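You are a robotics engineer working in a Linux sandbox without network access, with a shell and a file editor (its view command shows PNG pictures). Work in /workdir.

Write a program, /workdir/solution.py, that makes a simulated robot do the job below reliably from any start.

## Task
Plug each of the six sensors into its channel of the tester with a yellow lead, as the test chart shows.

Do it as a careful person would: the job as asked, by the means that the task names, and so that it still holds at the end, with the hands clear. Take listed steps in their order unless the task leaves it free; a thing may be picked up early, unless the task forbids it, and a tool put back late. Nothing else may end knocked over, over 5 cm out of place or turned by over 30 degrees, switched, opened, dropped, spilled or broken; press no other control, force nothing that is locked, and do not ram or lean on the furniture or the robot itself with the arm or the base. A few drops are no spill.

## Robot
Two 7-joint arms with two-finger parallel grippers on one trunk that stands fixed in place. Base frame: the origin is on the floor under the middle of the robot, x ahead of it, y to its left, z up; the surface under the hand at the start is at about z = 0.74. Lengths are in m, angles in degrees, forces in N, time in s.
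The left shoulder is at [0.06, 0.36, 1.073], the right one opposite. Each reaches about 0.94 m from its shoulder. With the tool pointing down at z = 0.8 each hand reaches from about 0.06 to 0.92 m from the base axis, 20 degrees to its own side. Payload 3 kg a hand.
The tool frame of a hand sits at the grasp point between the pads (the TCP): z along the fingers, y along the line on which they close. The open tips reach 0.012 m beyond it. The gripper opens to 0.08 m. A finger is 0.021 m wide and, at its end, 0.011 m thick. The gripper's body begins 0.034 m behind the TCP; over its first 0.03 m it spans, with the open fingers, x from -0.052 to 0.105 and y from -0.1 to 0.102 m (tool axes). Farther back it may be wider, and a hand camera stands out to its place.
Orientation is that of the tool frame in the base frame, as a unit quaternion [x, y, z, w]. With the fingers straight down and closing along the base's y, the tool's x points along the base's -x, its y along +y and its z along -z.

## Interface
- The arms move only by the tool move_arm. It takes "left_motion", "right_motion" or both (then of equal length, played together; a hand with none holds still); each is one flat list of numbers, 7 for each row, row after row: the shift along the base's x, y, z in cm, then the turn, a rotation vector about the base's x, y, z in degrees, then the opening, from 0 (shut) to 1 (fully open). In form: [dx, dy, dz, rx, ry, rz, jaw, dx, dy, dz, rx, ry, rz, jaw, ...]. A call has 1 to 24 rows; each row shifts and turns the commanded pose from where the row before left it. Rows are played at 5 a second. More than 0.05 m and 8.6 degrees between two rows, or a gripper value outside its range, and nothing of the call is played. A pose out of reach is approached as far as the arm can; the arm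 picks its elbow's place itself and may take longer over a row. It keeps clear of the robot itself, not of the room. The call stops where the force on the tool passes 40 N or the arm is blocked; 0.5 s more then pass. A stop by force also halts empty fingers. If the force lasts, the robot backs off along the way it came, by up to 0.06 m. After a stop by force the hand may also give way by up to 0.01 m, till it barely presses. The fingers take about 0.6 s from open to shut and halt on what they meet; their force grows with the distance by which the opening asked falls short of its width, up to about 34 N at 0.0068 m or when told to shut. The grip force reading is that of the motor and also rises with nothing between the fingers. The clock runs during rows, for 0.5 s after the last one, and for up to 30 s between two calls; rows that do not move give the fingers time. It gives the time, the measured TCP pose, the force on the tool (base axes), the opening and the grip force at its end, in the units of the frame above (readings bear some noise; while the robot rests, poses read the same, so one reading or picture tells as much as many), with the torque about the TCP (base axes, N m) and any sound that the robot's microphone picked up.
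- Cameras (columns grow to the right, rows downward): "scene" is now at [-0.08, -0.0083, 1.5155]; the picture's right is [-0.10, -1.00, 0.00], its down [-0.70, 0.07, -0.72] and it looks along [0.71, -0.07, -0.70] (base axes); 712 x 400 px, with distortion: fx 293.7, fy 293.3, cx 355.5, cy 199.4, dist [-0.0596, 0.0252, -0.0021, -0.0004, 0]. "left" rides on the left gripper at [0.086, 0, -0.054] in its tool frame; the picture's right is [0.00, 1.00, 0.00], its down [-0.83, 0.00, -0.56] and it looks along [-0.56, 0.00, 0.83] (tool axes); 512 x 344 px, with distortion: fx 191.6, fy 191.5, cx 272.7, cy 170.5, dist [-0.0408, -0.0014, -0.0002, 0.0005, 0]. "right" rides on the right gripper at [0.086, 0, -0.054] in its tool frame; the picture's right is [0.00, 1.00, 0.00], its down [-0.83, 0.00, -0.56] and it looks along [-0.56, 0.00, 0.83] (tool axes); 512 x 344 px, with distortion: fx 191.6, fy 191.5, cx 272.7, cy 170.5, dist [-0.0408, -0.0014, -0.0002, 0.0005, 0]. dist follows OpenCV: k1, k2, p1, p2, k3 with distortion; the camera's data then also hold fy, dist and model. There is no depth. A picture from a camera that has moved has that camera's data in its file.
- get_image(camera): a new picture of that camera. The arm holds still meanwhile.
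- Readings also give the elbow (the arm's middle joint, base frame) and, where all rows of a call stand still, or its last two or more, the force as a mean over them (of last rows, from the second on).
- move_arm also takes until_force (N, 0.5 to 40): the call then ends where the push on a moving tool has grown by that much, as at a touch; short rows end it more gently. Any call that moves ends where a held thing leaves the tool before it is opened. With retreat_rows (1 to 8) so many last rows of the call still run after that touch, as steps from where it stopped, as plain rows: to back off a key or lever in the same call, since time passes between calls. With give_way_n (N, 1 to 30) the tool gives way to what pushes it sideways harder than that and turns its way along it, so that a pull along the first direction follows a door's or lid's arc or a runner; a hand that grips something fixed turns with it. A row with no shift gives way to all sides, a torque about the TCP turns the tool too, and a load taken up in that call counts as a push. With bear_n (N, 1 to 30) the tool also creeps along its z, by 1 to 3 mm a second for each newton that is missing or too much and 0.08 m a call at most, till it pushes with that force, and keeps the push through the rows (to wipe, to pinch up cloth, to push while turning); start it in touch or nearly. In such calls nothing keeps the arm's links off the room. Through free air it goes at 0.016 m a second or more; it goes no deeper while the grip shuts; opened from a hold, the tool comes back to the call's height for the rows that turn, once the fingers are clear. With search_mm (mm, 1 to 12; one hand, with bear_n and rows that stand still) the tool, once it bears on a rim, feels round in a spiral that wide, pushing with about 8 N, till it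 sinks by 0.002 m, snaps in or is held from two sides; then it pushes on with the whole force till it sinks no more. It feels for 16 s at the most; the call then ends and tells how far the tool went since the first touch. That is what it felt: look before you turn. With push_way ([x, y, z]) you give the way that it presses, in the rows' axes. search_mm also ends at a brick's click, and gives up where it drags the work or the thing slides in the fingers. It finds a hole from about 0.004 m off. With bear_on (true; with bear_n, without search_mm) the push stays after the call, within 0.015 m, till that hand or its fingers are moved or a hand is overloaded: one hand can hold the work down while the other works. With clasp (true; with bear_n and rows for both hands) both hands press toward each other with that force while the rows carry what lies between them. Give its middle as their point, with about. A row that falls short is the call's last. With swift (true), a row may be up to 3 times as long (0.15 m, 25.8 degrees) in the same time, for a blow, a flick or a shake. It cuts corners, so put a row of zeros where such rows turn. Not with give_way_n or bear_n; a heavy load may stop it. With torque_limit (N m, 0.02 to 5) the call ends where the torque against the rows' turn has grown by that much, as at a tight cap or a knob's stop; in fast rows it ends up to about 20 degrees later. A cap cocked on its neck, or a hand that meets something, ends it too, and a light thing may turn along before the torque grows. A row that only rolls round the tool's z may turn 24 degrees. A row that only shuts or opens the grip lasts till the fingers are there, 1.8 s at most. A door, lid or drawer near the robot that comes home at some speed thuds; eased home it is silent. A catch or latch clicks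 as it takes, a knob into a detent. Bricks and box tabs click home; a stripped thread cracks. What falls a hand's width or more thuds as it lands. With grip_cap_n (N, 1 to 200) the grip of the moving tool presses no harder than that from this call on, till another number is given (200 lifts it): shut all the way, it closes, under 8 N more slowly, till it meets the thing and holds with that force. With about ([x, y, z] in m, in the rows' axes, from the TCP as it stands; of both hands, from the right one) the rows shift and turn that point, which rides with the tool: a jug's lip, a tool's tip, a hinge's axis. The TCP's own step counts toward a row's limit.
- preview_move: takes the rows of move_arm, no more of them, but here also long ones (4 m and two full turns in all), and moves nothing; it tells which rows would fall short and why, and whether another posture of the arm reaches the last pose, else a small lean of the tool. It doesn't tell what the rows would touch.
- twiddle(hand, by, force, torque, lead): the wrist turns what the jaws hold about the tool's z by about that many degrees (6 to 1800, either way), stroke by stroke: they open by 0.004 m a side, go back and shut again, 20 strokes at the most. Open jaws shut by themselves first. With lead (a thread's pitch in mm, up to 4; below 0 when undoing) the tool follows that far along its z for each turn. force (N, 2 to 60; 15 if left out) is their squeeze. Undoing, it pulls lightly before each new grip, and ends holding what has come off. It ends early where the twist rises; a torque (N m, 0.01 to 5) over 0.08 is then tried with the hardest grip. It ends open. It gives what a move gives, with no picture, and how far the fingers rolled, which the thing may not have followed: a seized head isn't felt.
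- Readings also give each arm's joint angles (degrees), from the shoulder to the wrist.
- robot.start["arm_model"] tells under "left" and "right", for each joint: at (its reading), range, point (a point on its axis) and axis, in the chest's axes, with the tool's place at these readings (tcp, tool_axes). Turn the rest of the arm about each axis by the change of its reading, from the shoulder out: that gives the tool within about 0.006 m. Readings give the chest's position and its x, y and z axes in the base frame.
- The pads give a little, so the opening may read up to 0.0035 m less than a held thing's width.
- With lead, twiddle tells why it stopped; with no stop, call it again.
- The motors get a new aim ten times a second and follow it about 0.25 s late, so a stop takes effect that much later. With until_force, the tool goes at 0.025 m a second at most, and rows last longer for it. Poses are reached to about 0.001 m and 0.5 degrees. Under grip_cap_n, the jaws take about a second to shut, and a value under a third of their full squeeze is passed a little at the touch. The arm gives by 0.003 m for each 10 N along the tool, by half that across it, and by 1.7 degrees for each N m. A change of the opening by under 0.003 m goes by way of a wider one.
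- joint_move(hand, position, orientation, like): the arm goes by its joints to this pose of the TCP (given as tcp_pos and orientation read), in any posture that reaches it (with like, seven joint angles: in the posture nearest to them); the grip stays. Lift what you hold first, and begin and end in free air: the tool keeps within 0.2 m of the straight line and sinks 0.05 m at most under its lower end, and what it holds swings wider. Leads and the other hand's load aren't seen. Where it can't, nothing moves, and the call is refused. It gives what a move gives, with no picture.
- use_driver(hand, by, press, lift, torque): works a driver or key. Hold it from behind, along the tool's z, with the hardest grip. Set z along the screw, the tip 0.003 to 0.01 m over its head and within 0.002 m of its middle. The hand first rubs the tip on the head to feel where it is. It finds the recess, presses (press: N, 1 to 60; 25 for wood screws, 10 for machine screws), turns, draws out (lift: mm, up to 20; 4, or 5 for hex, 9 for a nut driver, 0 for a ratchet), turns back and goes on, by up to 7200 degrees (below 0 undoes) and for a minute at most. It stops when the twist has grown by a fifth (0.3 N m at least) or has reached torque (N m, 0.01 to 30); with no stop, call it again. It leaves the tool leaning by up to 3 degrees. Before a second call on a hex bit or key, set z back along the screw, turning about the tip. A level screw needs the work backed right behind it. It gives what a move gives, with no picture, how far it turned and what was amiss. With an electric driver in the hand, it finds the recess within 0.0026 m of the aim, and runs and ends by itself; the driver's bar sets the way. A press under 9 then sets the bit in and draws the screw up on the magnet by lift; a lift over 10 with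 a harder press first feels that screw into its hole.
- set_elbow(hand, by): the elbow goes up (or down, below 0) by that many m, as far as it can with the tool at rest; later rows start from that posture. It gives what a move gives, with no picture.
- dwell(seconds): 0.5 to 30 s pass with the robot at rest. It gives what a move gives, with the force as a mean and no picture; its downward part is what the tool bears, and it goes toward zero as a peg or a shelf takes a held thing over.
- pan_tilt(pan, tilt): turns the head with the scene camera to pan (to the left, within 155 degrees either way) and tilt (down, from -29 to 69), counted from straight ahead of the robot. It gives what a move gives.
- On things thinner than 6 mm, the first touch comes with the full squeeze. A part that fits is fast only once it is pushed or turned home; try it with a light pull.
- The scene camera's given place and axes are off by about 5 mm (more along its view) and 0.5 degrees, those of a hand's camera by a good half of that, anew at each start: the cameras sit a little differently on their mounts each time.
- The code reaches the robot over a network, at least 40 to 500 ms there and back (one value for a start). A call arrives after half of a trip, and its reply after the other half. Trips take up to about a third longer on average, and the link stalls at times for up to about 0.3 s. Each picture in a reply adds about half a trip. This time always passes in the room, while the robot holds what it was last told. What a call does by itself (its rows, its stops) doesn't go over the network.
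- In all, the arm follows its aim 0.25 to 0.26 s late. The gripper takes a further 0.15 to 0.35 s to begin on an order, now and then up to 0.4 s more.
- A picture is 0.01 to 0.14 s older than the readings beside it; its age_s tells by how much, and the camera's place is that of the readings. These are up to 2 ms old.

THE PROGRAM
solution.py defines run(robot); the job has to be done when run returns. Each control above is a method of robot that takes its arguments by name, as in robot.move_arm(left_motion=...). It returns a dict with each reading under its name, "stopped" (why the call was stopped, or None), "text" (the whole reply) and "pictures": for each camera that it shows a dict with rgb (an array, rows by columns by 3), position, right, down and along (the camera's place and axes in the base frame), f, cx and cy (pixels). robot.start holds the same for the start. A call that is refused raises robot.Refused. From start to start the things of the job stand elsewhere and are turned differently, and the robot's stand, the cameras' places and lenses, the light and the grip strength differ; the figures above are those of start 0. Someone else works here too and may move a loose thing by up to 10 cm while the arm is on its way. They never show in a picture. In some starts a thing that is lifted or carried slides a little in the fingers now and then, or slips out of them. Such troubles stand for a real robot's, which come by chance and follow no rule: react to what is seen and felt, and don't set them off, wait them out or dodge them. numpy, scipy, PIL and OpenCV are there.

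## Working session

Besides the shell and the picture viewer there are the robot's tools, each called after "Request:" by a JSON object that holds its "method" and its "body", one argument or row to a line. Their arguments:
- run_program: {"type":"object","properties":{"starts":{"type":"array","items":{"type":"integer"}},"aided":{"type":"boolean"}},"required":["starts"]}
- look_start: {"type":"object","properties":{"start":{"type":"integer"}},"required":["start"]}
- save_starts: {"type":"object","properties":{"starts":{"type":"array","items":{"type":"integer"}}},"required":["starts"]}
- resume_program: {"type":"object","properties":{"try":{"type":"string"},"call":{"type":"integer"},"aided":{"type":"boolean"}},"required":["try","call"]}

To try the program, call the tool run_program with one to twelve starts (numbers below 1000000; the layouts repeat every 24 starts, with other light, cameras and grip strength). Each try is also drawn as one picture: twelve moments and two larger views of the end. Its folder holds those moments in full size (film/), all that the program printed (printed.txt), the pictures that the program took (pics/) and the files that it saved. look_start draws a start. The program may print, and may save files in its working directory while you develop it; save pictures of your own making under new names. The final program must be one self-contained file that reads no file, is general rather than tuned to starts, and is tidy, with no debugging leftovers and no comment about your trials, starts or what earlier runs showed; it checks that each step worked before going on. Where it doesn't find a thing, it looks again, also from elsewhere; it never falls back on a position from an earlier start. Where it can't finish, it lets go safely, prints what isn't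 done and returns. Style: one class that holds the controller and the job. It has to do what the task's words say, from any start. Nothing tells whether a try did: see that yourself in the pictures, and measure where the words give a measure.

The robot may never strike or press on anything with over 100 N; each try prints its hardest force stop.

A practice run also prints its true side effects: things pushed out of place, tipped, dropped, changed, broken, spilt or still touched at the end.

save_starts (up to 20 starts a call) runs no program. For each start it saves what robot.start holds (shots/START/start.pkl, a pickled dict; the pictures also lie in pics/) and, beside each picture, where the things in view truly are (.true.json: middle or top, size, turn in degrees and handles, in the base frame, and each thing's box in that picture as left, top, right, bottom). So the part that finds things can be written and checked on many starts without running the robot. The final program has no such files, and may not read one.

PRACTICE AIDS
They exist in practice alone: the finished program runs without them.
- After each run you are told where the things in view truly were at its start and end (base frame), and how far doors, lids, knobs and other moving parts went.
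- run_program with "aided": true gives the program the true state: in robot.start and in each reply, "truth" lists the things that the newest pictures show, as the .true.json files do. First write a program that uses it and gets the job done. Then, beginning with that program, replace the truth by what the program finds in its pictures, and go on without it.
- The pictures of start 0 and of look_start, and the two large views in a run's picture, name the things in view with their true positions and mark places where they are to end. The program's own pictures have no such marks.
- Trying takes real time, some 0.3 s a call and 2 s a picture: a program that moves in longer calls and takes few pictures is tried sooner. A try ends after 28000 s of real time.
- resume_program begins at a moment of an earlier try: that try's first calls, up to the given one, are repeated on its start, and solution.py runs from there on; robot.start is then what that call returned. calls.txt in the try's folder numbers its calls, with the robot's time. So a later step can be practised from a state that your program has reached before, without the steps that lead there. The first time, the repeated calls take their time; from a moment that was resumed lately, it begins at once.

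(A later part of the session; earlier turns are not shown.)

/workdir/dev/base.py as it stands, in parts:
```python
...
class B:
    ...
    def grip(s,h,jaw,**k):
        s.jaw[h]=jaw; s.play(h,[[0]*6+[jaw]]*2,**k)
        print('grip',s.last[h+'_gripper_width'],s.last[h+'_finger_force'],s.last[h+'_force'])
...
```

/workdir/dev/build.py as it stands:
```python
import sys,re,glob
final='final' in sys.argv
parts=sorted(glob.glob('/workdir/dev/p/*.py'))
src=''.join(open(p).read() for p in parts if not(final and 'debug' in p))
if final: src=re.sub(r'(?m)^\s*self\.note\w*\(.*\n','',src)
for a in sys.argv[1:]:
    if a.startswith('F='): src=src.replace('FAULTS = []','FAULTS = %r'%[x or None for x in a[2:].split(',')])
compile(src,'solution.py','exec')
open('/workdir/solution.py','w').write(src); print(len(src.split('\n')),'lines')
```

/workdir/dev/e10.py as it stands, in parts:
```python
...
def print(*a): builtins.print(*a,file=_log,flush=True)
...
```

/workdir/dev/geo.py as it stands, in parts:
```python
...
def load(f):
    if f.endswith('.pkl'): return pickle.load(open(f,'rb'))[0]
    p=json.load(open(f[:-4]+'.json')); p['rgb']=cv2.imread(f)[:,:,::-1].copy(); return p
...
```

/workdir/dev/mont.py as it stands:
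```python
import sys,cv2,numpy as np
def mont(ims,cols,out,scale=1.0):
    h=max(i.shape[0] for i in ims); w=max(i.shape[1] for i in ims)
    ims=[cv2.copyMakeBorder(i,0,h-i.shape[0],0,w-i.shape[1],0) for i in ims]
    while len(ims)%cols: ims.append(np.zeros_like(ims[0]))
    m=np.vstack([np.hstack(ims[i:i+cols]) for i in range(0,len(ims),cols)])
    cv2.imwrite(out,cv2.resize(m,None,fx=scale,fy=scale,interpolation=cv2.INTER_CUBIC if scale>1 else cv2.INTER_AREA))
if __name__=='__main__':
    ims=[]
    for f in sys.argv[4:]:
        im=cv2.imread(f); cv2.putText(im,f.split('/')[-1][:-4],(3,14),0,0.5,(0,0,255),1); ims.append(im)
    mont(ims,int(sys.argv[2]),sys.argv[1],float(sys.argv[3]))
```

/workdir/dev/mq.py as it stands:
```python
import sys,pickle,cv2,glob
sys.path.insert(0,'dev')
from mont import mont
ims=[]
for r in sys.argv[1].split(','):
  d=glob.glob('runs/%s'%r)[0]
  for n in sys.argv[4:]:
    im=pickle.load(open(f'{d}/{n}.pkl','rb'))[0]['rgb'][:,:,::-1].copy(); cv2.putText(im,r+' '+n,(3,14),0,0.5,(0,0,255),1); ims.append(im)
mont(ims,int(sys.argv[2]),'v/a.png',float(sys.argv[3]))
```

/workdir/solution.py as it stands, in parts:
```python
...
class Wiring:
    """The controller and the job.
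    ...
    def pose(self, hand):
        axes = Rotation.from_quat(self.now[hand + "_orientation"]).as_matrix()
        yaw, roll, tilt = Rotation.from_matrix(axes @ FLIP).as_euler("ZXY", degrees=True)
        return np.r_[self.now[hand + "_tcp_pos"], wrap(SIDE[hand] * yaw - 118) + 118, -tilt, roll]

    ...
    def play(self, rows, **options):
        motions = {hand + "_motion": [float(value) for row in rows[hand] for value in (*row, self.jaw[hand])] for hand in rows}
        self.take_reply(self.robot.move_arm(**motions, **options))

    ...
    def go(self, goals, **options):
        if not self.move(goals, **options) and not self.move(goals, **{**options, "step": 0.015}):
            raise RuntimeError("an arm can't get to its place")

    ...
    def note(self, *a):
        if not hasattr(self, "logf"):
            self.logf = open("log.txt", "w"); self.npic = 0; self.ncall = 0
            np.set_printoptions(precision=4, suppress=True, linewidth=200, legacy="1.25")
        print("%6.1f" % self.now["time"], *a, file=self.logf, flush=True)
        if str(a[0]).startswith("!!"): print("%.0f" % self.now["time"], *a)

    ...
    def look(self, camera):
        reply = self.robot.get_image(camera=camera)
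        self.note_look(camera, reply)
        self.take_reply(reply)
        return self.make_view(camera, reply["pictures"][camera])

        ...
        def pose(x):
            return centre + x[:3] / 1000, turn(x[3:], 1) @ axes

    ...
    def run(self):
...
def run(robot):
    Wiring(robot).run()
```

```bash
cd /workdir; d=$(ls -d runs/030_*2119*); grep -v "moved\|>>\|preview\|spot" $d/log.txt | cut -c1-260 | head -150
```

```text
   9.3   pic 0 left []
   9.3   pic 1 right []
  11.8   pic 2 left []
  11.8   pic 3 right []
  15.1   pic 4 left []
  15.1   pic 5 right []
  24.0   pic 6 left []
  24.0   pic 7 right []
  35.5   pic 8 left []
  35.5   pic 9 right []
  41.4 adjust [5 8 8 8 8 4 6 6 8 4 5 6] 0.21618292748485146 2.9016848356458627 {'left': array([-0.2606,  0.1425, -2.8241, -0.1222, -0.0465,  0.0849]), 'right': array([ 1.4416,  1.524 , -0.6186, -0.3357,  0.5803, -0.2277])} [[ 0.7807  0.0903  0.8019]
 [ 0.7807 -0.1505  0.802 ]
 [ 0.6503  0.0903  0.802 ]
 [ 0.65   -0.1507  0.8024]]
  41.4 read {'red': 1, 'green': 2, 'blue': 3, 'yellow': 4, 'white': 5, 'purple': 6} ['blue', 'red', 'white', 'green', 'purple', 'yellow'] [1, 2, 3, 4, 5, 6] 0.7647461595203989
  41.4 == advance 3 11 [] [] None {'left': None, 'right': None}
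  54.6   pic 10 right []
  54.6 plans [(13.5, array([ 0.6666, -0.2957]), 0.99, array([ 89., -31.,   0.]), True), (15.0, array([ 0.7489, -0.2254]), 0.96, array([ 87., -31.,   0.]), True), (18.4, array([ 0.8394, -0.2211]), 0.99, array([ 82., -31.,   8.]), True), (18.7, array([ 0.6184, -
  61.3   pic 11 right []
  61.3 relook [-0.0017 -0.0004  0.    ] 0.8398237775836603
  66.1 down [-0.  0. -0.] [ 0.001   0.0008 -0.001  -0.1279 -0.2568 -0.0595] [0.7, 0.6, 0.4]
  68.6 shut right 0.0125 25.2
  72.9 == advance 3 11 ['right'] [] None {'left': None, 'right': {'tip': array([-0.0227,  0.    ,  0.0249]), 'tilt': 59.0, 'true': True}}
  88.0   pic 12 left [([0.651, -0.248, 0.942], 74.0, 2), ([0.66, -0.176, 1.297], -90.0, 60)]
  90.7   pic 13 left [([0.651, -0.248, 0.942], 74.0, 2), ([0.66, -0.176, 1.297], -90.0, 60)]
  93.8   pic 14 left [([0.651, -0.248, 0.942], 74.0, 2), ([0.66, -0.176, 1.297], -90.0, 60)]
  95.6   pic 15 left [([0.651, -0.248, 0.942], 74.0, 2), ([0.66, -0.176, 1.297], -90.0, 60)]
  95.6 hanging [ 0.6507 -0.2475  0.9436] -17.43290070218523 0.9497286615138151 [-0.0011 -0.0058 -1.    ]
  95.6 tangle 0 81 0.0
  98.4   pic 16 left [([0.651, -0.248, 0.942], 74.0, 2), ([0.66, -0.176, 1.297], -90.0, 60)]
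  98.4 hanging [ 0.6507 -0.2475  0.9437] -17.557244447495062 0.950528601814042 [ 0.007  -0.0126 -0.9999]
  98.4 tangle 0 81 0.18232044198895028
 104.5 shut left 0.0129 25.1
 104.5   pic 17 left [([0.65, -0.249, 0.942], 72.0, 1), ([0.66, -0.176, 1.297], -90.0, 60)]
 104.5 HELD left true-mine [-0.2 -0.2 -1.7] tilt 1 yaw 72.0
 104.5 == advance 3 11 ['left', 'right'] [] right {'left': {'tip': array([-0.026 , -0.    ,  0.0175]), 'tilt': 66.0, 'true': True}, 'right': {'tip': array([-0.0227,  0.    ,  0.0249]), 'tilt': 59.0, 'true': True}}
 122.7   pic 18 right [([0.624, -0.016, 0.907], 90.0, 2), ([0.78, -0.055, 0.864], 90.0, 1)]
 122.7 HELD right true-mine [-0.4  0.1 -3.9] tilt 1 yaw 90.0
 132.2 insert right 3 0 1 [-0.3  0.4 -6.4]
 147.6 == advance 3 11 ['left'] [3] right {'left': {'tip': array([-0.026 , -0.    ,  0.0175]), 'tilt': 66.0, 'true': True}, 'right': None}
 147.6   pic 19 left [([0.624, -0.016, 0.907], 90.0, 2)]
 147.6 HELD left true-mine [ 0.1 -0.3 -1.6] tilt 2 yaw 90.0
 162.2 insert left 11 0 1 [-0.4  0.7 -8.8]
 173.3 == advance 2 6 [] [] right {'left': None, 'right': None}
 176.1   pic 20 left []
 176.1 plans [(14.9, array([0.7239, 0.1596]), 0.92, array([114., -31.,   0.]), True), (15.2, array([0.6635, 0.2175]), 0.98, array([ 95., -31.,   0.]), True), (16.3, array([0.8162, 0.2047]), 0.97, array([ 91., -31.,   0.]), True), (19.7, array([0.6168, 0.2103])
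 183.0   pic 21 left []
 183.0 relook [ 0.0001 -0.0009  0.    ] 0.9118151802764959
 187.3 down [ 0. -0. -0.] [ 0.0004  0.     -0.0003  0.0358  0.1357  0.0097] [1.1, 0.1, 0.1]
 189.9 shut left 0.0127 24.9
 194.3 == advance 2 6 ['left'] [] right {'left': {'tip': array([-0.023 ,  0.    ,  0.0255]), 'tilt': 59.0, 'true': True}, 'right': None}
 209.3   pic 22 right [([0.666, 0.243, 0.927], -79.0, 15), ([0.66, 0.177, 1.299], 89.0, 60)]
 212.0   pic 23 right [([0.666, 0.243, 0.927], -79.0, 15), ([0.66, 0.177, 1.299], 89.0, 60)]
 215.1   pic 24 right [([0.666, 0.243, 0.927], -79.0, 15), ([0.66, 0.177, 1.299], 89.0, 60)]
 216.9   pic 25 right [([0.666, 0.242, 0.927], -79.0, 15), ([0.66, 0.177, 1.299], 89.0, 60)]
 216.9 hanging [0.6649 0.2408 0.9285] 8.85017078193647 0.7192148305719591 [ 0.1592  0.1734 -0.9719]
 216.9 tangle 68 81 1.0
 216.9 tangled True
 244.7 !! setback a second lead came up with the held one
 244.7 == advance 2 6 [] [] left {'left': None, 'right': None}
 254.9   pic 26 left []
 254.9 plans [(16.7, array([0.8165, 0.2045]), 1.0, array([ 91., -31.,   0.]), True), (20.5, array([0.6897, 0.3049]), 0.98, array([ 24., -31.,   0.]), True), (21.4, array([0.7203, 0.2768]), 1.0, array([ 71., -31.,   0.]), True), (21.4, array([0.7686, 0.2046]), 
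 261.1   pic 27 left []
 261.1 relook [-0.0002 -0.001   0.    ] 0.7784038052803183
 265.7 down [ 0. -0. -0.] [-0.0005  0.0006  0.0001  0.0088  0.4102 -0.2198] [0.6, -0.4, 1.0]
 268.2 shut left 0.0126 25.3
 272.6 == advance 2 6 ['left'] [] left {'left': {'tip': array([-0.0234,  0.    ,  0.0264]), 'tilt': 59.0, 'true': True}, 'right': None}
 287.7   pic 28 right [([0.658, 0.237, 1.094], -13.0, 1), ([0.645, 0.174, 1.133], 5.0, 24), ([0.64, 0.247, 0.933], -65.0, 1), ([0.661, 0.177, 1.295], 104.0, 64)]
 290.4   pic 29 right [([0.658, 0.237, 1.094], -13.0, 1), ([0.645, 0.174, 1.133], 5.0, 24), ([0.64, 0.247, 0.933], -65.0, 1), ([0.661, 0.177, 1.295], 104.0, 64)]
 293.5   pic 30 right [([0.658, 0.237, 1.094], -13.0, 1), ([0.645, 0.174, 1.133], 5.0, 24), ([0.64, 0.247, 0.933], -65.0, 1), ([0.661, 0.177, 1.295], 104.0, 64)]
 295.2   pic 31 right [([0.658, 0.237, 1.094], -13.0, 1), ([0.645, 0.174, 1.133], 5.0, 24), ([0.64, 0.247, 0.933], -65.0, 1), ([0.661, 0.177, 1.295], 104.0, 64)]
 295.2 hanging [0.6401 0.2466 0.934 ] 25.677470118264324 0.945168060439403 [ 0.0063 -0.0011 -1.    ]
 295.2 tangle 0 81 0.20994475138121546
 298.2   pic 32 right [([0.658, 0.237, 1.094], -13.0, 1), ([0.645, 0.174, 1.133], 5.0, 24), ([0.64, 0.247, 0.933], -65.0, 1), ([0.661, 0.177, 1.295], 104.0, 64)]
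 298.2 hanging [0.6393 0.2459 0.9348] 26.85008686537057 0.9504364256078162 [ 0.0033  0.0044 -1.    ]
 298.2 tangle 16 81 0.19889502762430938
 304.0 shut right 0.0127 24.7
 304.0   pic 33 right [([0.658, 0.237, 1.094], -13.0, 1), ([0.645, 0.174, 1.133], 5.0, 24), ([0.64, 0.247, 0.932], -64.0, 0), ([0.661, 0.177, 1.295], 104.0, 64)]
 304.0 HELD right true-mine [ 0.8  0.9 -2.8] tilt 0 yaw -64.0
 304.0 == advance 2 6 ['left', 'right'] [] left {'left': {'tip': array([-0.0234,  0.    ,  0.0264]), 'tilt': 59.0, 'true': True}, 'right': {'tip': array([-0.0256,  0.    ,  0.0167]), 'tilt': 66.0, 'true': True}}
 322.7   pic 34 left [([0.626, -0.046, 0.904], -90.0, 3), ([0.779, -0.004, 0.866], -91.0, 5)]
 322.7 HELD left true-mine [-0.5  0.1 -0.5] tilt 5 yaw -91.0
 335.9 insert left 2 0 1 [-1.  -1.1 -9.1]
 351.1 == advance 2 6 ['right'] [2] left {'left': None, 'right': {'tip': array([-0.0256,  0.    ,  0.0167]), 'tilt': 66.0, 'true': True}}
 351.1   pic 35 right [([0.626, -0.046, 0.904], -90.0, 3)]
 351.1 HELD right true-mine [ 1.1  0.1 -3.1] tilt 3 yaw -90.0
 365.4 insert right 6 0 1 [-0.4 -0.6 -6.4]
 376.4 == advance 4 8 [] [] left {'left': None, 'right': None}
 378.9   pic 36 right []
 378.9 plans [(15.0, array([ 0.749 , -0.2255]), 0.97, array([ 87., -31.,   0.]), True), (18.4, array([ 0.8395, -0.221 ]), 0.98, array([ 83., -31.,   8.]), True), (20.2, array([ 0.7016, -0.2289]), 0.99, array([ 88., -31.,   0.]), True), (22.3, array([ 0.797 , -
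 385.2   pic 37 right []
 385.2 relook [-0.0007 -0.0011 -0.    ] 0.7359898762244721
 389.8 down [-0.  0. -0.] [ 0.0002  0.0004  0.0016  0.0702 -0.2807 -0.0938] [1.3, 0.2, 1.0]
 392.3 shut right 0.0127 25.5
 396.6 == advance 4 8 ['right'] [] left {'left': None, 'right': {'tip': array([-0.0216,  0.    ,  0.0273]), 'tilt': 59.0, 'true': True}}
 411.8   pic 38 left [([0.653, -0.247, 0.939], 74.0, 2), ([0.661, -0.176, 1.294], -90.0, 59)]
 414.5   pic 39 left [([0.653, -0.247, 0.939], 74.0, 2), ([0.661, -0.176, 1.294], -90.0, 59)]
 417.6   pic 40 left [([0.653, -0.247, 0.939], 74.0, 2), ([0.661, -0.176, 1.294], -90.0, 59)]
 419.3   pic 41 left [([0.653, -0.247, 0.939], 74.0, 2), ([0.662, -0.175, 1.294], -90.0, 59)]
 419.3 hanging [ 0.6526 -0.2471  0.9403] -18.24164329539928 0.9496066654174942 [ 0.     -0.0074 -1.    ]
 419.3 tangle 0 81 0.0
 421.9   pic 42 left [([0.653, -0.247, 0.939], 74.0, 2), ([0.661, -0.176, 1.294], -90.0, 59)]
 421.9 hanging [ 0.6522 -0.2466  0.9408] -18.06597169915362 0.9586168997265639 [ 0.0059 -0.0107 -0.9999]
 421.9 tangle 0 81 0.0
 428.3 shut left 0.0128 25.7
 428.3   pic 43 left [([0.653, -0.246, 0.939], 71.0, 1), ([0.661, -0.176, 1.294], -90.0, 59)]
 428.3 HELD left true-mine [ 0.4 -0.2 -1.8] tilt 1 yaw 71.0
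 428.3 == advance 4 8 ['left', 'right'] [] right {'left': {'tip': array([-0.0265,  0.    ,  0.0165]), 'tilt': 66.0, 'true': True}, 'right': {'tip': array([-0.0216,  0.    ,  0.0273]), 'tilt': 59.0, 'true': True}}
 446.3   pic 44 right [([0.626, -0.063, 0.903], 89.0, 2), ([0.782, -0.104, 0.861], 90.0, 5)]
 446.3 HELD right true-mine [ 0.3 -1.9 -4.2] tilt 5 yaw 90.0
 455.1 insert right 4 0 1 [-0.2  2.2 -5.4]
 470.3 == advance 4 8 ['left'] [4] right {'left': {'tip': array([-0.0265,  0.    ,  0.0165]), 'tilt': 66.0, 'true': True}, 'right': None}
 470.3   pic 45 left [([0.625, -0.063, 0.904], 89.0, 2)]
 470.3 HELD left true-mine [ 0.2 -0.1 -1. ] tilt 2 yaw 89.0
 483.8 insert left 8 0 1 [-0.7  0.1 -8.3]
 494.6 == advance 1 9 [] [] right {'left': None, 'right': None}
 497.5   pic 46 left []
 497.5 plans [(23.4, array([0.6812, 0.3123]), 0.93, array([ 25., -31.,   0.]), True), (25.3, array([0.7053, 0.2938]), 0.88, array([ 68., -31.,   0.]), True)] 3
 504.7   pic 47 left []
 504.7 relook [-0.0012  0.001   0.    ] 0.9045535984191316
 508.4 down [-0. -0. -0.] [ 0.0001  0.0006  0.0117  0.2618 -0.0699 -0.1523] [0.1, 0.6, 1.6]
 508.4 !! setback something is in the way of the fingers
 508.4 == advance 1 9 [] [] right {'left': None, 'right': None}
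 519.4   pic 48 left []
 519.4 plans [(25.4, array([0.705 , 0.2933]), 0.88, array([ 67., -31.,   0.]), True), (26.7, array([0.681 , 0.3122]), 0.91, array([ 25., -31.,   0.]), True)] 2
 526.0   pic 49 left []
 526.0 relook [-0.0011 -0.0002  0.    ] 0.8569571877371094
 529.9 down [-0. -0.  0.] [ 0.001  -0.0007  0.0118  0.0153  0.0354 -0.0849] [-0.1, -0.2, -0.3]
 529.9 !! setback something is in the way of the fingers
 529.9 == advance 1 9 [] [] right {'left': None, 'right': None}
 540.0   pic 50 left []
 540.0 plans [(26.5, array([0.6812, 0.3121]), 0.94, array([ 25., -31.,   0.]), True), (28.0, array([0.7051, 0.2929]), 0.91, array([ 68., -31.,   0.]), True)] 2
 547.5   pic 51 left []
 547.5 relook [-0.0014  0.0015  0.    ] 0.8977322934279197
 556.7 down [-0.0406 -0.0193 -0.    ] [-0.001   0.0001 -0.0005  0.0485  0.1522 -0.1711] [-0.2, 1.0, 0.2]
 559.2 shut left 0.0127 25.1
 563.5 == advance 1 9 ['left'] [] right {'left': {'tip': array([-0.0224,  0.    ,  0.0253]), 'tilt': 59.0, 'true': True}, 'right': None}
 585.4   pic 52 right [([0.626, 0.247, 0.942], -113.0, 2), ([0.661, 0.179, 1.298], 121.0, 59)]
 588.1   pic 53 right [([0.626, 0.247, 0.942], -113.0, 2), ([0.661, 0.179, 1.298], 121.0, 59)]
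 591.2   pic 54 right [([0.626, 0.247, 0.942], -113.0, 2), ([0.661, 0.179, 1.298], 121.0, 59)]
 593.0   pic 55 right [([0.626, 0.247, 0.942], -113.0, 2), ([0.661, 0.179, 1.298], 121.0, 59)]
 593.0 hanging [0.6258 0.2454 0.9432] -23.84277190310807 0.948195998817529 [ 0.0043 -0.0155 -0.9999]
 593.0 tangle 0 81 0.0
 596.1   pic 56 right [([0.626, 0.247, 0.942], -113.0, 2), ([0.661, 0.179, 1.298], 121.0, 59)]
 596.1 hanging [0.6262 0.2458 0.9429] -22.943759483818962 0.9564324320172551 [ 0.0045 -0.0152 -0.9999]
 596.1 tangle 42 81 0.0
 602.6 shut right 0.0127 24.7
 602.6   pic 57 right [([0.626, 0.245, 0.942], -100.0, 1), ([0.661, 0.179, 1.298], 121.0, 59)]
 602.6 HELD right true-mine [ 0.   0.  -0.9] tilt 1 yaw -100.0
 602.6 == advance 1 9 ['left', 'right'] [] left {'left': {'tip': array([-0.0224,  0.    ,  0.0253]), 'tilt': 59.0, 'true': True}, 'right': {'tip': array([-0.0267, -0.    ,  0.0172]), 'tilt': 66.0, 'true': True}}
```

View /workdir/runs/030_start2119/film.png

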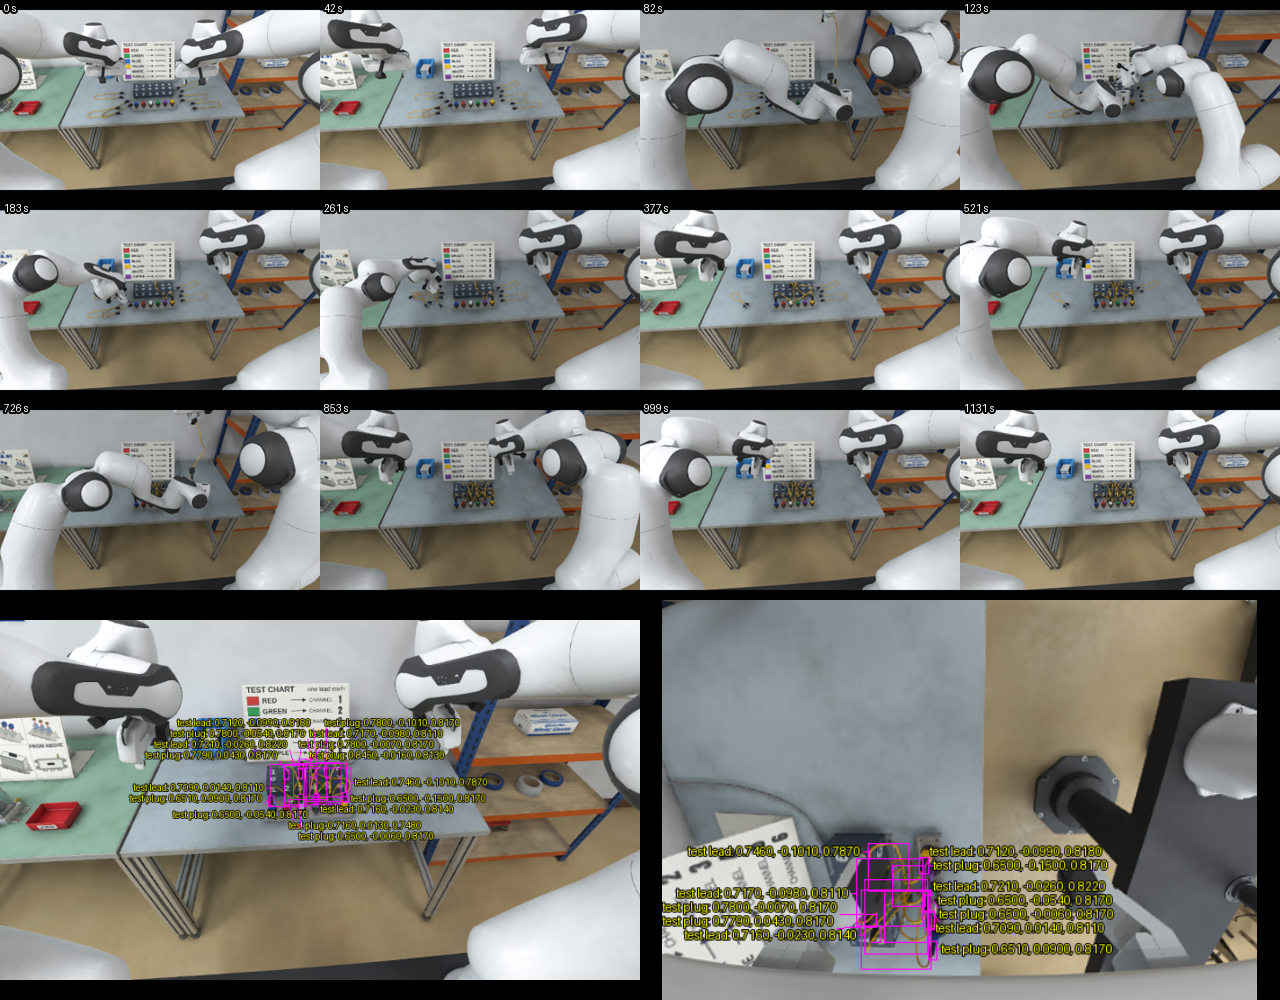

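```bash
cd /workdir; OMP_NUM_THREADS=1 python3 dev/mq.py '030_start2119' 3 1.0 p020 p024 p026 p030 p032 p046; d=$(ls -d runs/030_*2143*); grep -v "moved\|>>\|preview\|spot\|relook\|HELD\|advance" $d/log.txt | cut -c1-230 | awk '$1>170' | grep -v "pic .*\[\]" | awk '!/pic/ || NR%3==0' | head -120
```

```text
 [ 0.7788 -0.1502  0.8018]
 [ 0.65    0.0893  0.8022]
 [ 0.6488 -0.1496  0.8023]]
 173.3 down [ 0. -0. -0.] [ 0.0012  0.0001  0.0001 -0.0848  0.0742 -0.0078] [0.8, 0.0, -0.7]
 175.6 shut left 0.0123 34.1
 194.3   pic 22 right [([0.664, 0.242, 0.926], -70.0, 16), ([0.66, 0.178, 1.297], 90.0, 59)]
 200.8   pic 25 right [([0.664, 0.242, 0.926], -70.0, 16), ([0.66, 0.178, 1.297], 90.0, 59)]
 200.8 hanging [0.6646 0.2419 0.9246] 20.59277190865882 0.6341524597497705 [ 0.1524  0.199  -0.9681]
 200.8 tangle 57 81 1.0
 200.8 tangled True
 226.9 !! setback a second lead came up with the held one
 236.5 plans [(16.3, array([0.8157, 0.2028]), 1.0, array([ 91., -31.,   0.]), True), (20.1, array([0.6776, 0.3166]), 1.0, array([ 38., -31.,   0.]), True), (20.7, array([0.7209, 0.2734]), 0.99, array([ 67., -31.,   0.]), True), (2
 246.0 down [ 0. -0. -0.] [-0.0006 -0.0002 -0.0001  0.0542  0.2338  0.0021] [0.2, -0.6, -0.1]
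 248.2 shut left 0.0125 34.4
 269.3   pic 29 right [([0.638, 0.247, 0.94], -67.0, 1), ([0.66, 0.179, 1.297], 105.0, 59)]
 273.5 hanging [0.6376 0.2475 0.9385] 24.45423411534425 0.9467390813477223 [ 0.0045  0.0055 -1.    ]
 273.5 tangle 9 81 0.0
 276.2 hanging [0.6376 0.2476 0.9382] 24.565145072071843 0.9558996307569523 [-0.0003  0.0034 -1.    ]
 276.2 tangle 15 81 0.09392265193370165
 281.6 shut right 0.0124 34.1
 281.6   pic 33 right [([0.638, 0.247, 0.94], -66.0, 1), ([0.66, 0.179, 1.297], 105.0, 59)]
 307.1 insert left 2 0 1 [  0.4   0.4 -10.2]
 321.6   pic 35 right [([0.625, -0.046, 0.909], -90.0, 1)]
 335.6 insert right 6 0 1 [ -0.2   0.8 -11.7]
 348.3 plans [(15.0, array([ 0.7472, -0.2247]), 0.94, array([ 88., -31.,   0.]), True), (18.4, array([ 0.8367, -0.2207]), 0.98, array([ 83., -31.,   8.]), True), (20.0, array([ 0.6994, -0.2281]), 0.98, array([ 87., -31.,   0.]), T
 358.4 down [-0.  0. -0.] [-0.     -0.0002  0.0011 -0.0789  0.1569  0.07  ] [0.5, 0.6, -1.1]
 360.6 shut right 0.0124 33.8
 381.7   pic 39 left [([0.651, -0.248, 0.94], 74.0, 2), ([0.66, -0.176, 1.295], -90.0, 60)]
 385.9 hanging [ 0.651  -0.2492  0.9402] -17.051286637816244 0.9484509049575068 [-0.0013 -0.0019 -1.    ]
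 385.9 tangle 0 81 0.0
 388.7 hanging [ 0.6513 -0.2495  0.9399] -17.868804660769662 0.9593951478326224 [-0.0024 -0.0007 -1.    ]
 388.7 tangle 11 81 0.0
 394.6 shut left 0.0127 33.6
 394.6   pic 43 left [([0.65, -0.25, 0.94], 71.0, 2), ([0.66, -0.176, 1.295], -90.0, 60)]
 419.6 insert right 4 0 1 [ 0.7  0.4 -7.4]
 433.9   pic 45 left [([0.624, -0.062, 0.906], 89.0, 2)]
 447.0 insert left 8 0 1 [  1.4   0.1 -10.1]
 459.9 plans [(19.9, array([0.6774, 0.3161]), 0.98, array([ 36., -31.,   0.]), True), (20.7, array([0.7205, 0.2743]), 1.0, array([ 69., -31.,   0.]), True), (20.7, array([0.6901, 0.2042]), 0.92, array([ 52., -31.,   0.]), True)] 3
 470.9 down [-0. -0. -0.] [-0.0004  0.0009  0.0011  0.0409  0.2292 -0.0202] [-0.4, -0.5, -0.5]
 473.2 shut left 0.0125 33.6
 494.3   pic 49 right [([0.683, 0.233, 0.986], -91.0, 9), ([0.66, 0.178, 1.296], 89.0, 60), ([0.644, 0.251, 1.161], 105.0, 137)]
 499.2 hanging [0.6826 0.2329 0.986 ] -14.350597484826345 0.898760196114666 [ 0.0361 -0.1667 -0.9853]
 499.2 tangle 0 0 0.0
 499.2 tangled True
 528.9 !! setback a second lead came up with the held one
 538.6 plans [(19.8, array([0.6469, 0.2825]), 0.98, array([ 44., -31.,   0.]), True), (20.9, array([0.6948, 0.2845]), 0.76, array([148., -31.,   0.]), True), (21.2, array([0.6818, 0.1812]), 0.77, array([ -5., -31.,   0.]), True), 
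 549.5 down [-0. -0. -0.] [-0.0003  0.0011  0.0009 -0.0919  0.0799  0.2194] [-0.1, 0.0, 0.5]
 551.7 shut left 0.0126 33.4
 575.5   pic 56 right [([0.66, 0.179, 1.297], 106.0, 58), ([0.656, 0.253, 0.931], -41.0, 22)]
 576.9 hanging [0.6581 0.2577 0.9297] 17.427247296357976 0.7250168201261505 [ 0.4105  0.373  -0.8321]
 576.9 tangle 11 81 1.0
 576.9 tangled True
 603.4 !! setback a second lead came up with the held one
 613.3 plans [(21.2, array([0.6587, 0.3814]), 0.72, array([261., -31.,   0.]), True), (21.2, array([0.6868, 0.273 ]), 0.92, array([ 47., -31.,   0.]), True), (26.5, array([0.8047, 0.3526]), 0.78, array([ 75., -31.,   0.]), True), 
 625.3 !! setback the plug isn't where it was
 641.4 plans [(21.3, array([0.6866, 0.2732]), 0.9, array([ 47., -31.,   0.]), True), (24.6, array([0.6583, 0.3838]), 0.64, array([261., -31.,   0.]), True), (26.7, array([0.8049, 0.3526]), 0.77, array([ 74., -31.,   0.]), True), (
 651.7 down [-0. -0.  0.] [ 0.     -0.0003  0.0004 -0.3292  0.0185  0.1249] [-0.4, -0.1, 0.5]
 654.0 shut left 0.0124 34.1
 675.0   pic 63 right [([0.662, 0.178, 1.297], 136.0, 60), ([0.615, 0.196, 0.989], -23.0, 24), ([0.651, 0.195, 1.172], -152.0, 88)]
 679.7 hanging [0.6403 0.1949 0.9602] -27.75283190155022 0.0646637079844885 [ 0.2164 -0.2407 -0.9462]
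 679.7 tangle 0 0 0.0
 679.7 tangled False
 679.7 !! setback the hanging plug wasn't caught
 700.7   pic 68 right [([0.66, 0.177, 1.297], 67.0, 61), ([0.657, 0.229, 0.988], -91.0, 23), ([0.686, 0.191, 1.173], -172.0, 91)]
 702.5 hanging [0.6883 0.2355 0.9652] -31.27994404551283 0.06859392307762702 [-0.1047 -0.3487 -0.9314]
 702.5 tangle 0 64 1.0
 702.5 tangled True
 732.4 !! setback a second lead came up with the held one
 742.5 plans [(21.4, array([0.7268, 0.2762]), 0.97, array([ 79., -31.,   0.]), True), (24.3, array([0.7809, 0.3805]), 0.61, array([221., -31.,   0.]), True), (27.2, array([0.7945, 0.2671]), 0.87, array([ 57., -31.,  -8.]), True), 
 752.1 down [-0. -0.  0.] [ 0.0006 -0.0004  0.0002  0.2872 -0.013   0.4171] [0.3, 0.0, 0.4]
 754.4 shut left 0.0126 33.8
 773.2   pic 72 right [([0.658, 0.179, 1.301], 90.0, 48), ([0.65, 0.246, 0.94], -28.0, 23)]
 779.9   pic 75 right [([0.658, 0.179, 1.301], 90.0, 48), ([0.65, 0.246, 0.94], -28.0, 23)]
 779.9 hanging [0.655  0.2496 0.9331] -14.810063332539922 0.647979433704926 [ 0.4255  0.4025 -0.8105]
 779.9 tangle 0 81 1.0
 779.9 tangled True
 806.4 !! setback a second lead came up with the held one
 816.1 plans [(19.8, array([0.6172, 0.3275]), 0.91, array([102., -31.,   0.]), True), (21.5, array([0.6582, 0.273 ]), 0.74, array([ 71., -31.,   0.]), True), (25.9, array([0.7922, 0.3722]), 0.68, array([175., -31.,   0.]), True), 
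 827.1 down [ 0. -0.  0.] [-0.0005 -0.0006  0.001   0.075  -0.3758 -0.4329] [0.2, 0.0, 0.9]
 829.4 shut left 0.0137 34.1
 850.5   pic 79 right [([0.694, 0.238, 0.996], -106.0, 20), ([0.657, 0.184, 1.299], 15.0, 63), ([0.678, 0.169, 1.146], -179.0, 32), ([0.649, 0.227, 1.13], -133.0, 34)]
 855.5 hanging [0.7211 0.2477 0.9657] -23.241025246327276 0.06768180002601443 [ 0.1854  0.0592 -0.9809]
 855.5 tangle 0 0 0.0
 855.5 tangled False
 855.5 !! setback the hanging plug wasn't caught
 879.0   pic 84 right [([0.678, 0.241, 0.995], -99.0, 20), ([0.657, 0.185, 1.299], 30.0, 63), ([0.679, 0.176, 1.145], -159.0, 33), ([0.636, 0.224, 1.129], -118.0, 34)]
 881.1 hanging [0.7104 0.2518 0.9672] -15.047552293075547 0.07064002255442514 [ 0.2582 -0.0121 -0.966 ]
 881.1 tangle 0 0 0.0
 881.1 tangled False
 881.1 !! setback the hanging plug wasn't caught
 899.1   pic 86 right [([0.657, 0.24, 0.996], -82.0, 20), ([0.656, 0.182, 1.299], 50.0, 63), ([0.681, 0.183, 1.145], -138.0, 32), ([0.621, 0.212, 1.129], -98.0, 34)]
 906.2   pic 89 right [([0.657, 0.241, 0.995], -81.0, 20), ([0.656, 0.182, 1.299], 50.0, 63), ([0.681, 0.183, 1.144], -139.0, 32), ([0.621, 0.212, 1.129], -98.0, 34)]
 906.2 hanging [0.738  0.2625 0.9374] 32.16914648882786 0.14818219973596014 [ 0.595   0.4661 -0.6548]
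 906.2 tangle 0 0 0.08839779005524862
 906.2 tangled False
 906.2 !! setback the hanging plug wasn't caught
 924.2   pic 91 right [([0.714, 0.214, 0.992], -128.0, 20), ([0.661, 0.184, 1.298], -21.0, 63), ([0.669, 0.161, 1.144], 156.0, 32), ([0.676, 0.217, 1.129], -158.0, 32)]
 929.5 hanging [0.759  0.222  0.9642] -27.64624623236597 0.06367488105596653 [ 0.0419  0.0373 -0.9984]
 929.5 tangle 0 0 0.0
 929.5 tangled False
 929.5 !! setback the hanging plug wasn't caught
 952.3   pic 96 right [([0.702, 0.226, 0.996], -120.0, 22), ([0.659, 0.184, 1.3], 0.0, 63), ([0.675, 0.166, 1.146], 173.0, 32), ([0.66, 0.226, 1.13], -144.0, 33)]
 964.5   pic 99 right [([0.702, 0.226, 0.996], -121.0, 22), ([0.659, 0.185, 1.3], 0.0, 63), ([0.675, 0.167, 1.146], 173.0, 32), ([0.66, 0.226, 1.131], -144.0, 33)]
 967.3 hanging [0.741  0.2295 0.9668] 19.257174082659247 0.10124303938564538 [ 0.3454  0.686  -0.6404]
 967.3 tangle 0 0 0.0
 967.3 tangled False
 967.3 !! setback the hanging plug wasn't caught
 984.0   pic 101 right [([0.69, 0.234, 0.996], -110.0, 22), ([0.658, 0.185, 1.3], 15.0, 63), ([0.679, 0.172, 1.146], -173.0, 32), ([0.647, 0.227, 1.13], -131.0, 33)]
 996.2   pic 104 right [([0.69, 0.233, 0.996], -110.0, 22), ([0.658, 0.185, 1.3], 15.0, 63), ([0.679, 0.172, 1.146], -172.0, 32), ([0.647, 0.226, 1.131], -131.0, 33)]
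1004.0   pic 107 right [([0.69, 0.233, 0.997], -111.0, 22), ([0.658, 0.185, 1.3], 15.0, 63), ([0.679, 0.173, 1.146], -173.0, 32), ([0.647, 0.227, 1.131], -131.0, 33)]
1004.0 hanging [0.7893 0.2241 0.9359] 13.383094331342527 0.21456506704840694 [ 0.5272  0.4478 -0.7222]
1004.0 tangle 0 0 0.09944751381215469
1004.0 tangled False
1004.0 !! setback the hanging plug wasn't caught
1021.9   pic 109 right [([0.678, 0.243, 0.995], -96.0, 21), ([0.658, 0.184, 1.299], 30.0, 63), ([0.681, 0.177, 1.144], -156.0, 32), ([0.637, 0.223, 1.128], -115.0, 32)]
1026.7 hanging [0.7205 0.2545 0.9651] -24.81852000293401 0.06880444204983549 [ 0.2658 -0.0593 -0.9622]
1026.7 tangle 0 0 0.0
1026.7 tangled False
1026.7 !! setback the hanging plug wasn't caught
```

View /workdir/v/a.png

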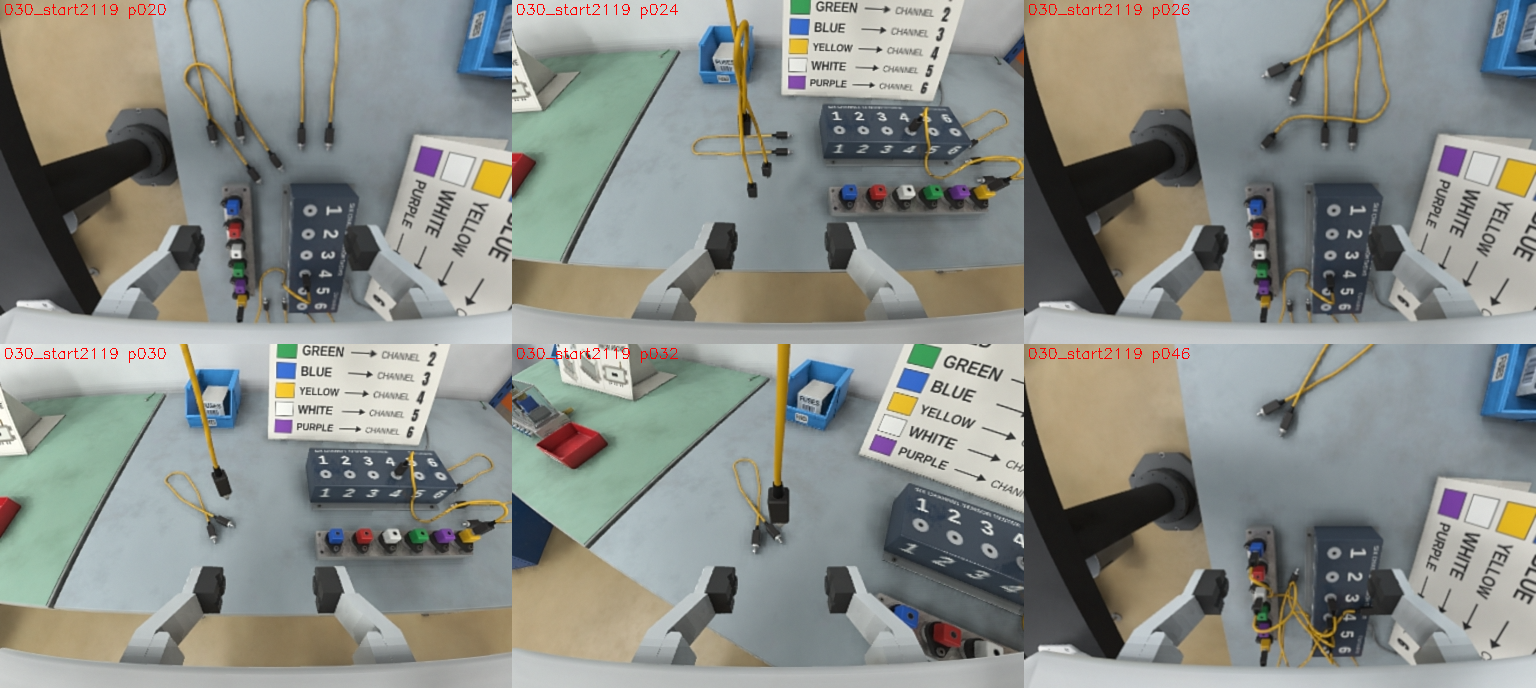

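```bash
cd /workdir; cat dev/exp_tangle.py | head -60; grep -l "tangled True\|second lead" runs/*/log.txt; for f in runs/02[89]*/log.txt runs/030*/log.txt; do echo $f; grep "tangled True" $f | head -3; done; sed -n 1,5p runs/030_start2119/calls.txt | cut -c1-150; awk '$0 ~ /21[0-9]\.[0-9]/' runs/030_start2119/calls.txt | cut -c1-120 | head
```

```text
import subprocess
subprocess.run(['python3','/workdir/dev/build.py'])
s=open('/workdir/solution.py').read()
s=s.replace('cost = 20 * centre[0] + 6 * (index not in far)','cost = 20 * abs(centre[0] - 0.72) + 6 * (index not in far)')
s=s.replace('''    Wiring(robot).run()''','''    w = Wiring(robot); w.survey(); w.pick("left", 2); w.hang("left"); robot.dwell(seconds=5); w.look("right")
    print([t["centre"] for t in w.truth if t["name"] == "test plug" and t["centre"][1] > 0 and t["centre"][2] < 1.25])''')
open('/workdir/solution.py','w').write(s)
runs/026_start2046/log.txt
runs/028_start2070/log.txt
runs/028_start2095/log.txt
runs/030_start2119/log.txt
runs/030_start2143/log.txt
runs/028_start2046/log.txt
runs/028_start2070/log.txt
  91.8 tangled True
runs/028_start2071/log.txt
runs/028_start2094/log.txt
runs/028_start2095/log.txt
 103.3 tangled True
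runs/028_start3007/log.txt
runs/029_start2046/log.txt
runs/029_start2070/log.txt
runs/029_start2071/log.txt
runs/029_start2094/log.txt
runs/029_start2095/log.txt
runs/029_start3007/log.txt
runs/030_start2118/log.txt
runs/030_start2119/log.txt
 216.9 tangled True
runs/030_start2142/log.txt
runs/030_start2143/log.txt
 200.8 tangled True
 499.2 tangled True
 576.9 tangled True
runs/030_start2166/log.txt
runs/030_start2167/log.txt
1 4.5 s move_arm
2 9.3 s move_arm
3 9.5 s get_image
4 9.8 s get_image
5 11.8 s move_arm
93 212.0 s dwell
94 212.3 s get_image
95 215.1 s dwell
96 215.4 s get_image
97 216.9 s move_arm
98 217.1 s get_image
```

```bash
cd /workdir; OMP_NUM_THREADS=1 python3 dev/mq.py '030_start2143' 4 0.75 p024 p026 p046 p049 p052 p056 p058 p063 p070 p073 p076 p079
```

```text
(no output)
```

View /workdir/v/a.png

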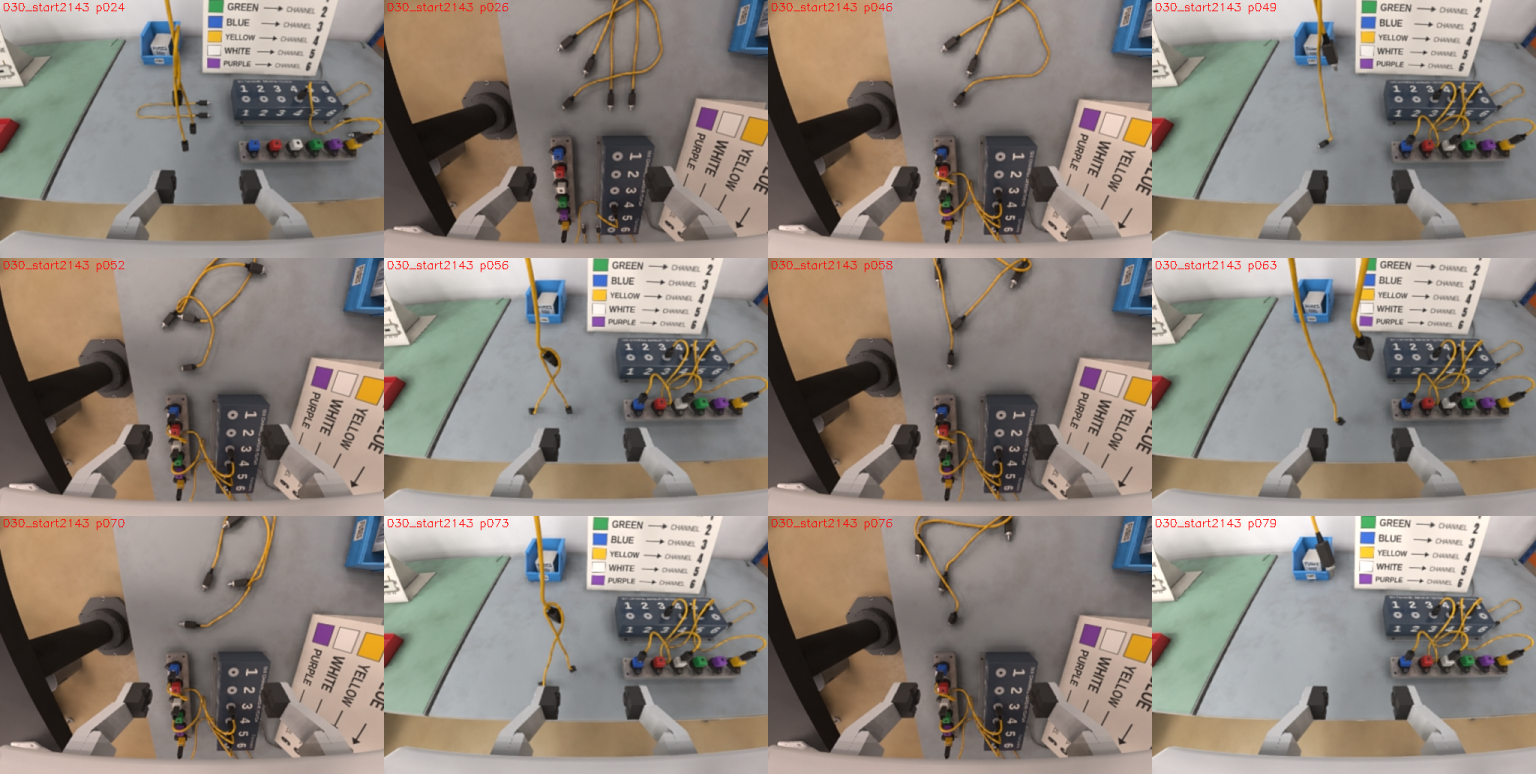

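```bash
cd /workdir; cat > dev/xp.py <<'EOF'
"""usage: xp.py bodyfile ; builds an experiment that starts from a resumed moment with the left hand holding a lead"""
import subprocess,sys,pickle,numpy as np
subprocess.run(['python3','/workdir/dev/build.py'])
s=open('/workdir/solution.py').read()
pk=pickle.load(open(sys.argv[2] if len(sys.argv)>2 else '/workdir/runs/030_start2119/p025.pkl','rb'))
pre='''    w = Wiring(robot); w.note("go")
    w.sockets = np.array(%r); w.seat = {k: np.array(v) for k, v in %r.items()}; w.table_colour = {k: np.array(v) for k, v in %r.items()}
    w.board = (np.array([0.95, 0, 0.9]), np.eye(3), (0.03, 0.2, 0.2))
    w.jaw = {"left": 0.0, "right": 0.6}; w.upper = "left"
    w.grip["left"] = {"tip": np.array([-0.023, 0, 0.0255]), "tilt": 59.0, "true": True}
    def show(tag, cams=("right",)):
        for c in cams:
            w.look(c)
        print(tag, [t["centre"] for t in w.truth or [] if t["name"] == "test plug" and t["centre"][1] > 0.11])
''' % (pk[5].round(5).tolist(), {k:v.round(4).tolist() for k,v in pk[3].items()}, {k:np.round(v,2).tolist() for k,v in pk[4].items()})
body=''.join('    '+l for l in open(sys.argv[1]))
open('/workdir/solution.py','w').write(s.replace('    Wiring(robot).run()',pre+body))
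EOF
cat > dev/x1.txt <<'EOF'
w.go({"right": (0.48, 0.2, 1.02, 0, 80)})
show("before")
for amp in (4, 8, 14):
    w.play({"left": [(0,0,0,0,0,0),(0,0,amp,0,0,0),(0,0,-amp,0,0,0),(0,0,amp,0,0,0),(0,0,-amp,0,0,0),(0,0,amp,0,0,0),(0,0,-amp,0,0,0),(0,0,0,0,0,0)]}, swift=True)
    print(w.now["stopped"], w.now["time"], w.pose("left"))
    robot.dwell(seconds=3)
    show("vertical %d" % amp)
EOF
python3 dev/xp.py dev/x1.txt
```

```text
1159 lines
```

Request:
{"method": "resume_program", "body": {
  "try": "030_start2119",
  "call": 98,
  "aided": true
}}

```text
start 2119: the program ran to its end; ended at 230 s after 11 calls; force stops 0; side effects: tw lead b is still touched; picture: runs/031_start2119/film.png
truly, at the start (base frame, m): test lead middle [0.624, 0.328, 0.743]; test plug middle [0.614, 0.209, 0.747], turned 89.0 degrees; test plug middle [0.662, 0.215, 0.747], turned 96.0 degrees; test lead middle [0.639, 0.243, 0.744]; test plug middle [0.684, 0.132, 0.747], turned 81.0 degrees; test plug middle [0.724, 0.158, 0.747], turned 23.0 degrees; test lead middle [0.79, 0.32, 0.743]; test plug middle [0.767, 0.202, 0.747], turned 97.0 degrees; test plug middle [0.815, 0.203, 0.747], turned 76.0 degrees; test lead middle [0.648, -0.411, 0.743]; test plug middle [0.616, -0.296, 0.747], turned -80.0 degrees; test plug middle [0.664, -0.293, 0.747], turned -99.0 degrees; test lead middle [0.732, -0.341, 0.743]; test plug middle [0.699, -0.226, 0.747], turned -80.0 degrees; test plug middle [0.747, -0.223, 0.747], turned -99.0 degrees; test lead middle [0.871, -0.334, 0.743]
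truly, at the end (base frame, m): test lead middle [0.652, 0.342, 0.744]; test plug middle [0.623, 0.234, 0.748], turned 61.0 degrees; test plug middle [0.654, 0.226, 0.747], turned -81.0 degrees; test lead middle [0.66, 0.239, 1.186]; test plug middle [0.649, 0.239, 0.974], turned -73.0 degrees; test plug middle [0.656, 0.179, 1.336], turned 89.0 degrees; test lead middle [0.79, 0.32, 0.743]; test plug middle [0.767, 0.202, 0.747], turned 97.0 degrees; test plug middle [0.815, 0.203, 0.747], turned 76.0 degrees; test lead middle [0.717, -0.097, 0.813]; test plug middle [0.65, -0.15, 0.817], turned 90.0 degrees; test plug middle [0.78, -0.054, 0.817], turned 91.0 degrees; test lead middle [0.732, -0.341, 0.743]; test plug middle [0.699, -0.226, 0.747], turned -80.0 degrees; test plug middle [0.747, -0.223, 0.747], turned -99.0 degrees; test lead middle [0.871, -0.334, 0.743]
before [[0.623, 0.234, 0.748], [0.654, 0.226, 0.747], [0.655, 0.238, 0.939], [0.659, 0.178, 1.299], [0.767, 0.202, 0.747], [0.815, 0.203, 0.747]]
None 214.6 [ 0.6574  0.1803  1.3462 90.1618 -0.4051  0.0816]
vertical 4 [[0.623, 0.234, 0.748], [0.654, 0.226, 0.747], [0.649, 0.239, 0.974], [0.657, 0.179, 1.334], [0.767, 0.202, 0.747], [0.815, 0.203, 0.747]]
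None 220.1 [ 0.6571  0.1806  1.3473 90.1624 -0.4053 -0.0805]
vertical 8 [[0.623, 0.234, 0.748], [0.654, 0.226, 0.747], [0.649, 0.239, 0.974], [0.657, 0.179, 1.335], [0.767, 0.202, 0.747], [0.815, 0.203, 0.747]]
None 225.6 [ 0.656   0.1804  1.3481 90.081  -0.3239  0.0002]
vertical 14 [[0.623, 0.234, 0.748], [0.654, 0.226, 0.747], [0.649, 0.239, 0.974], [0.656, 0.179, 1.336], [0.767, 0.202, 0.747], [0.815, 0.203, 0.747]]
```

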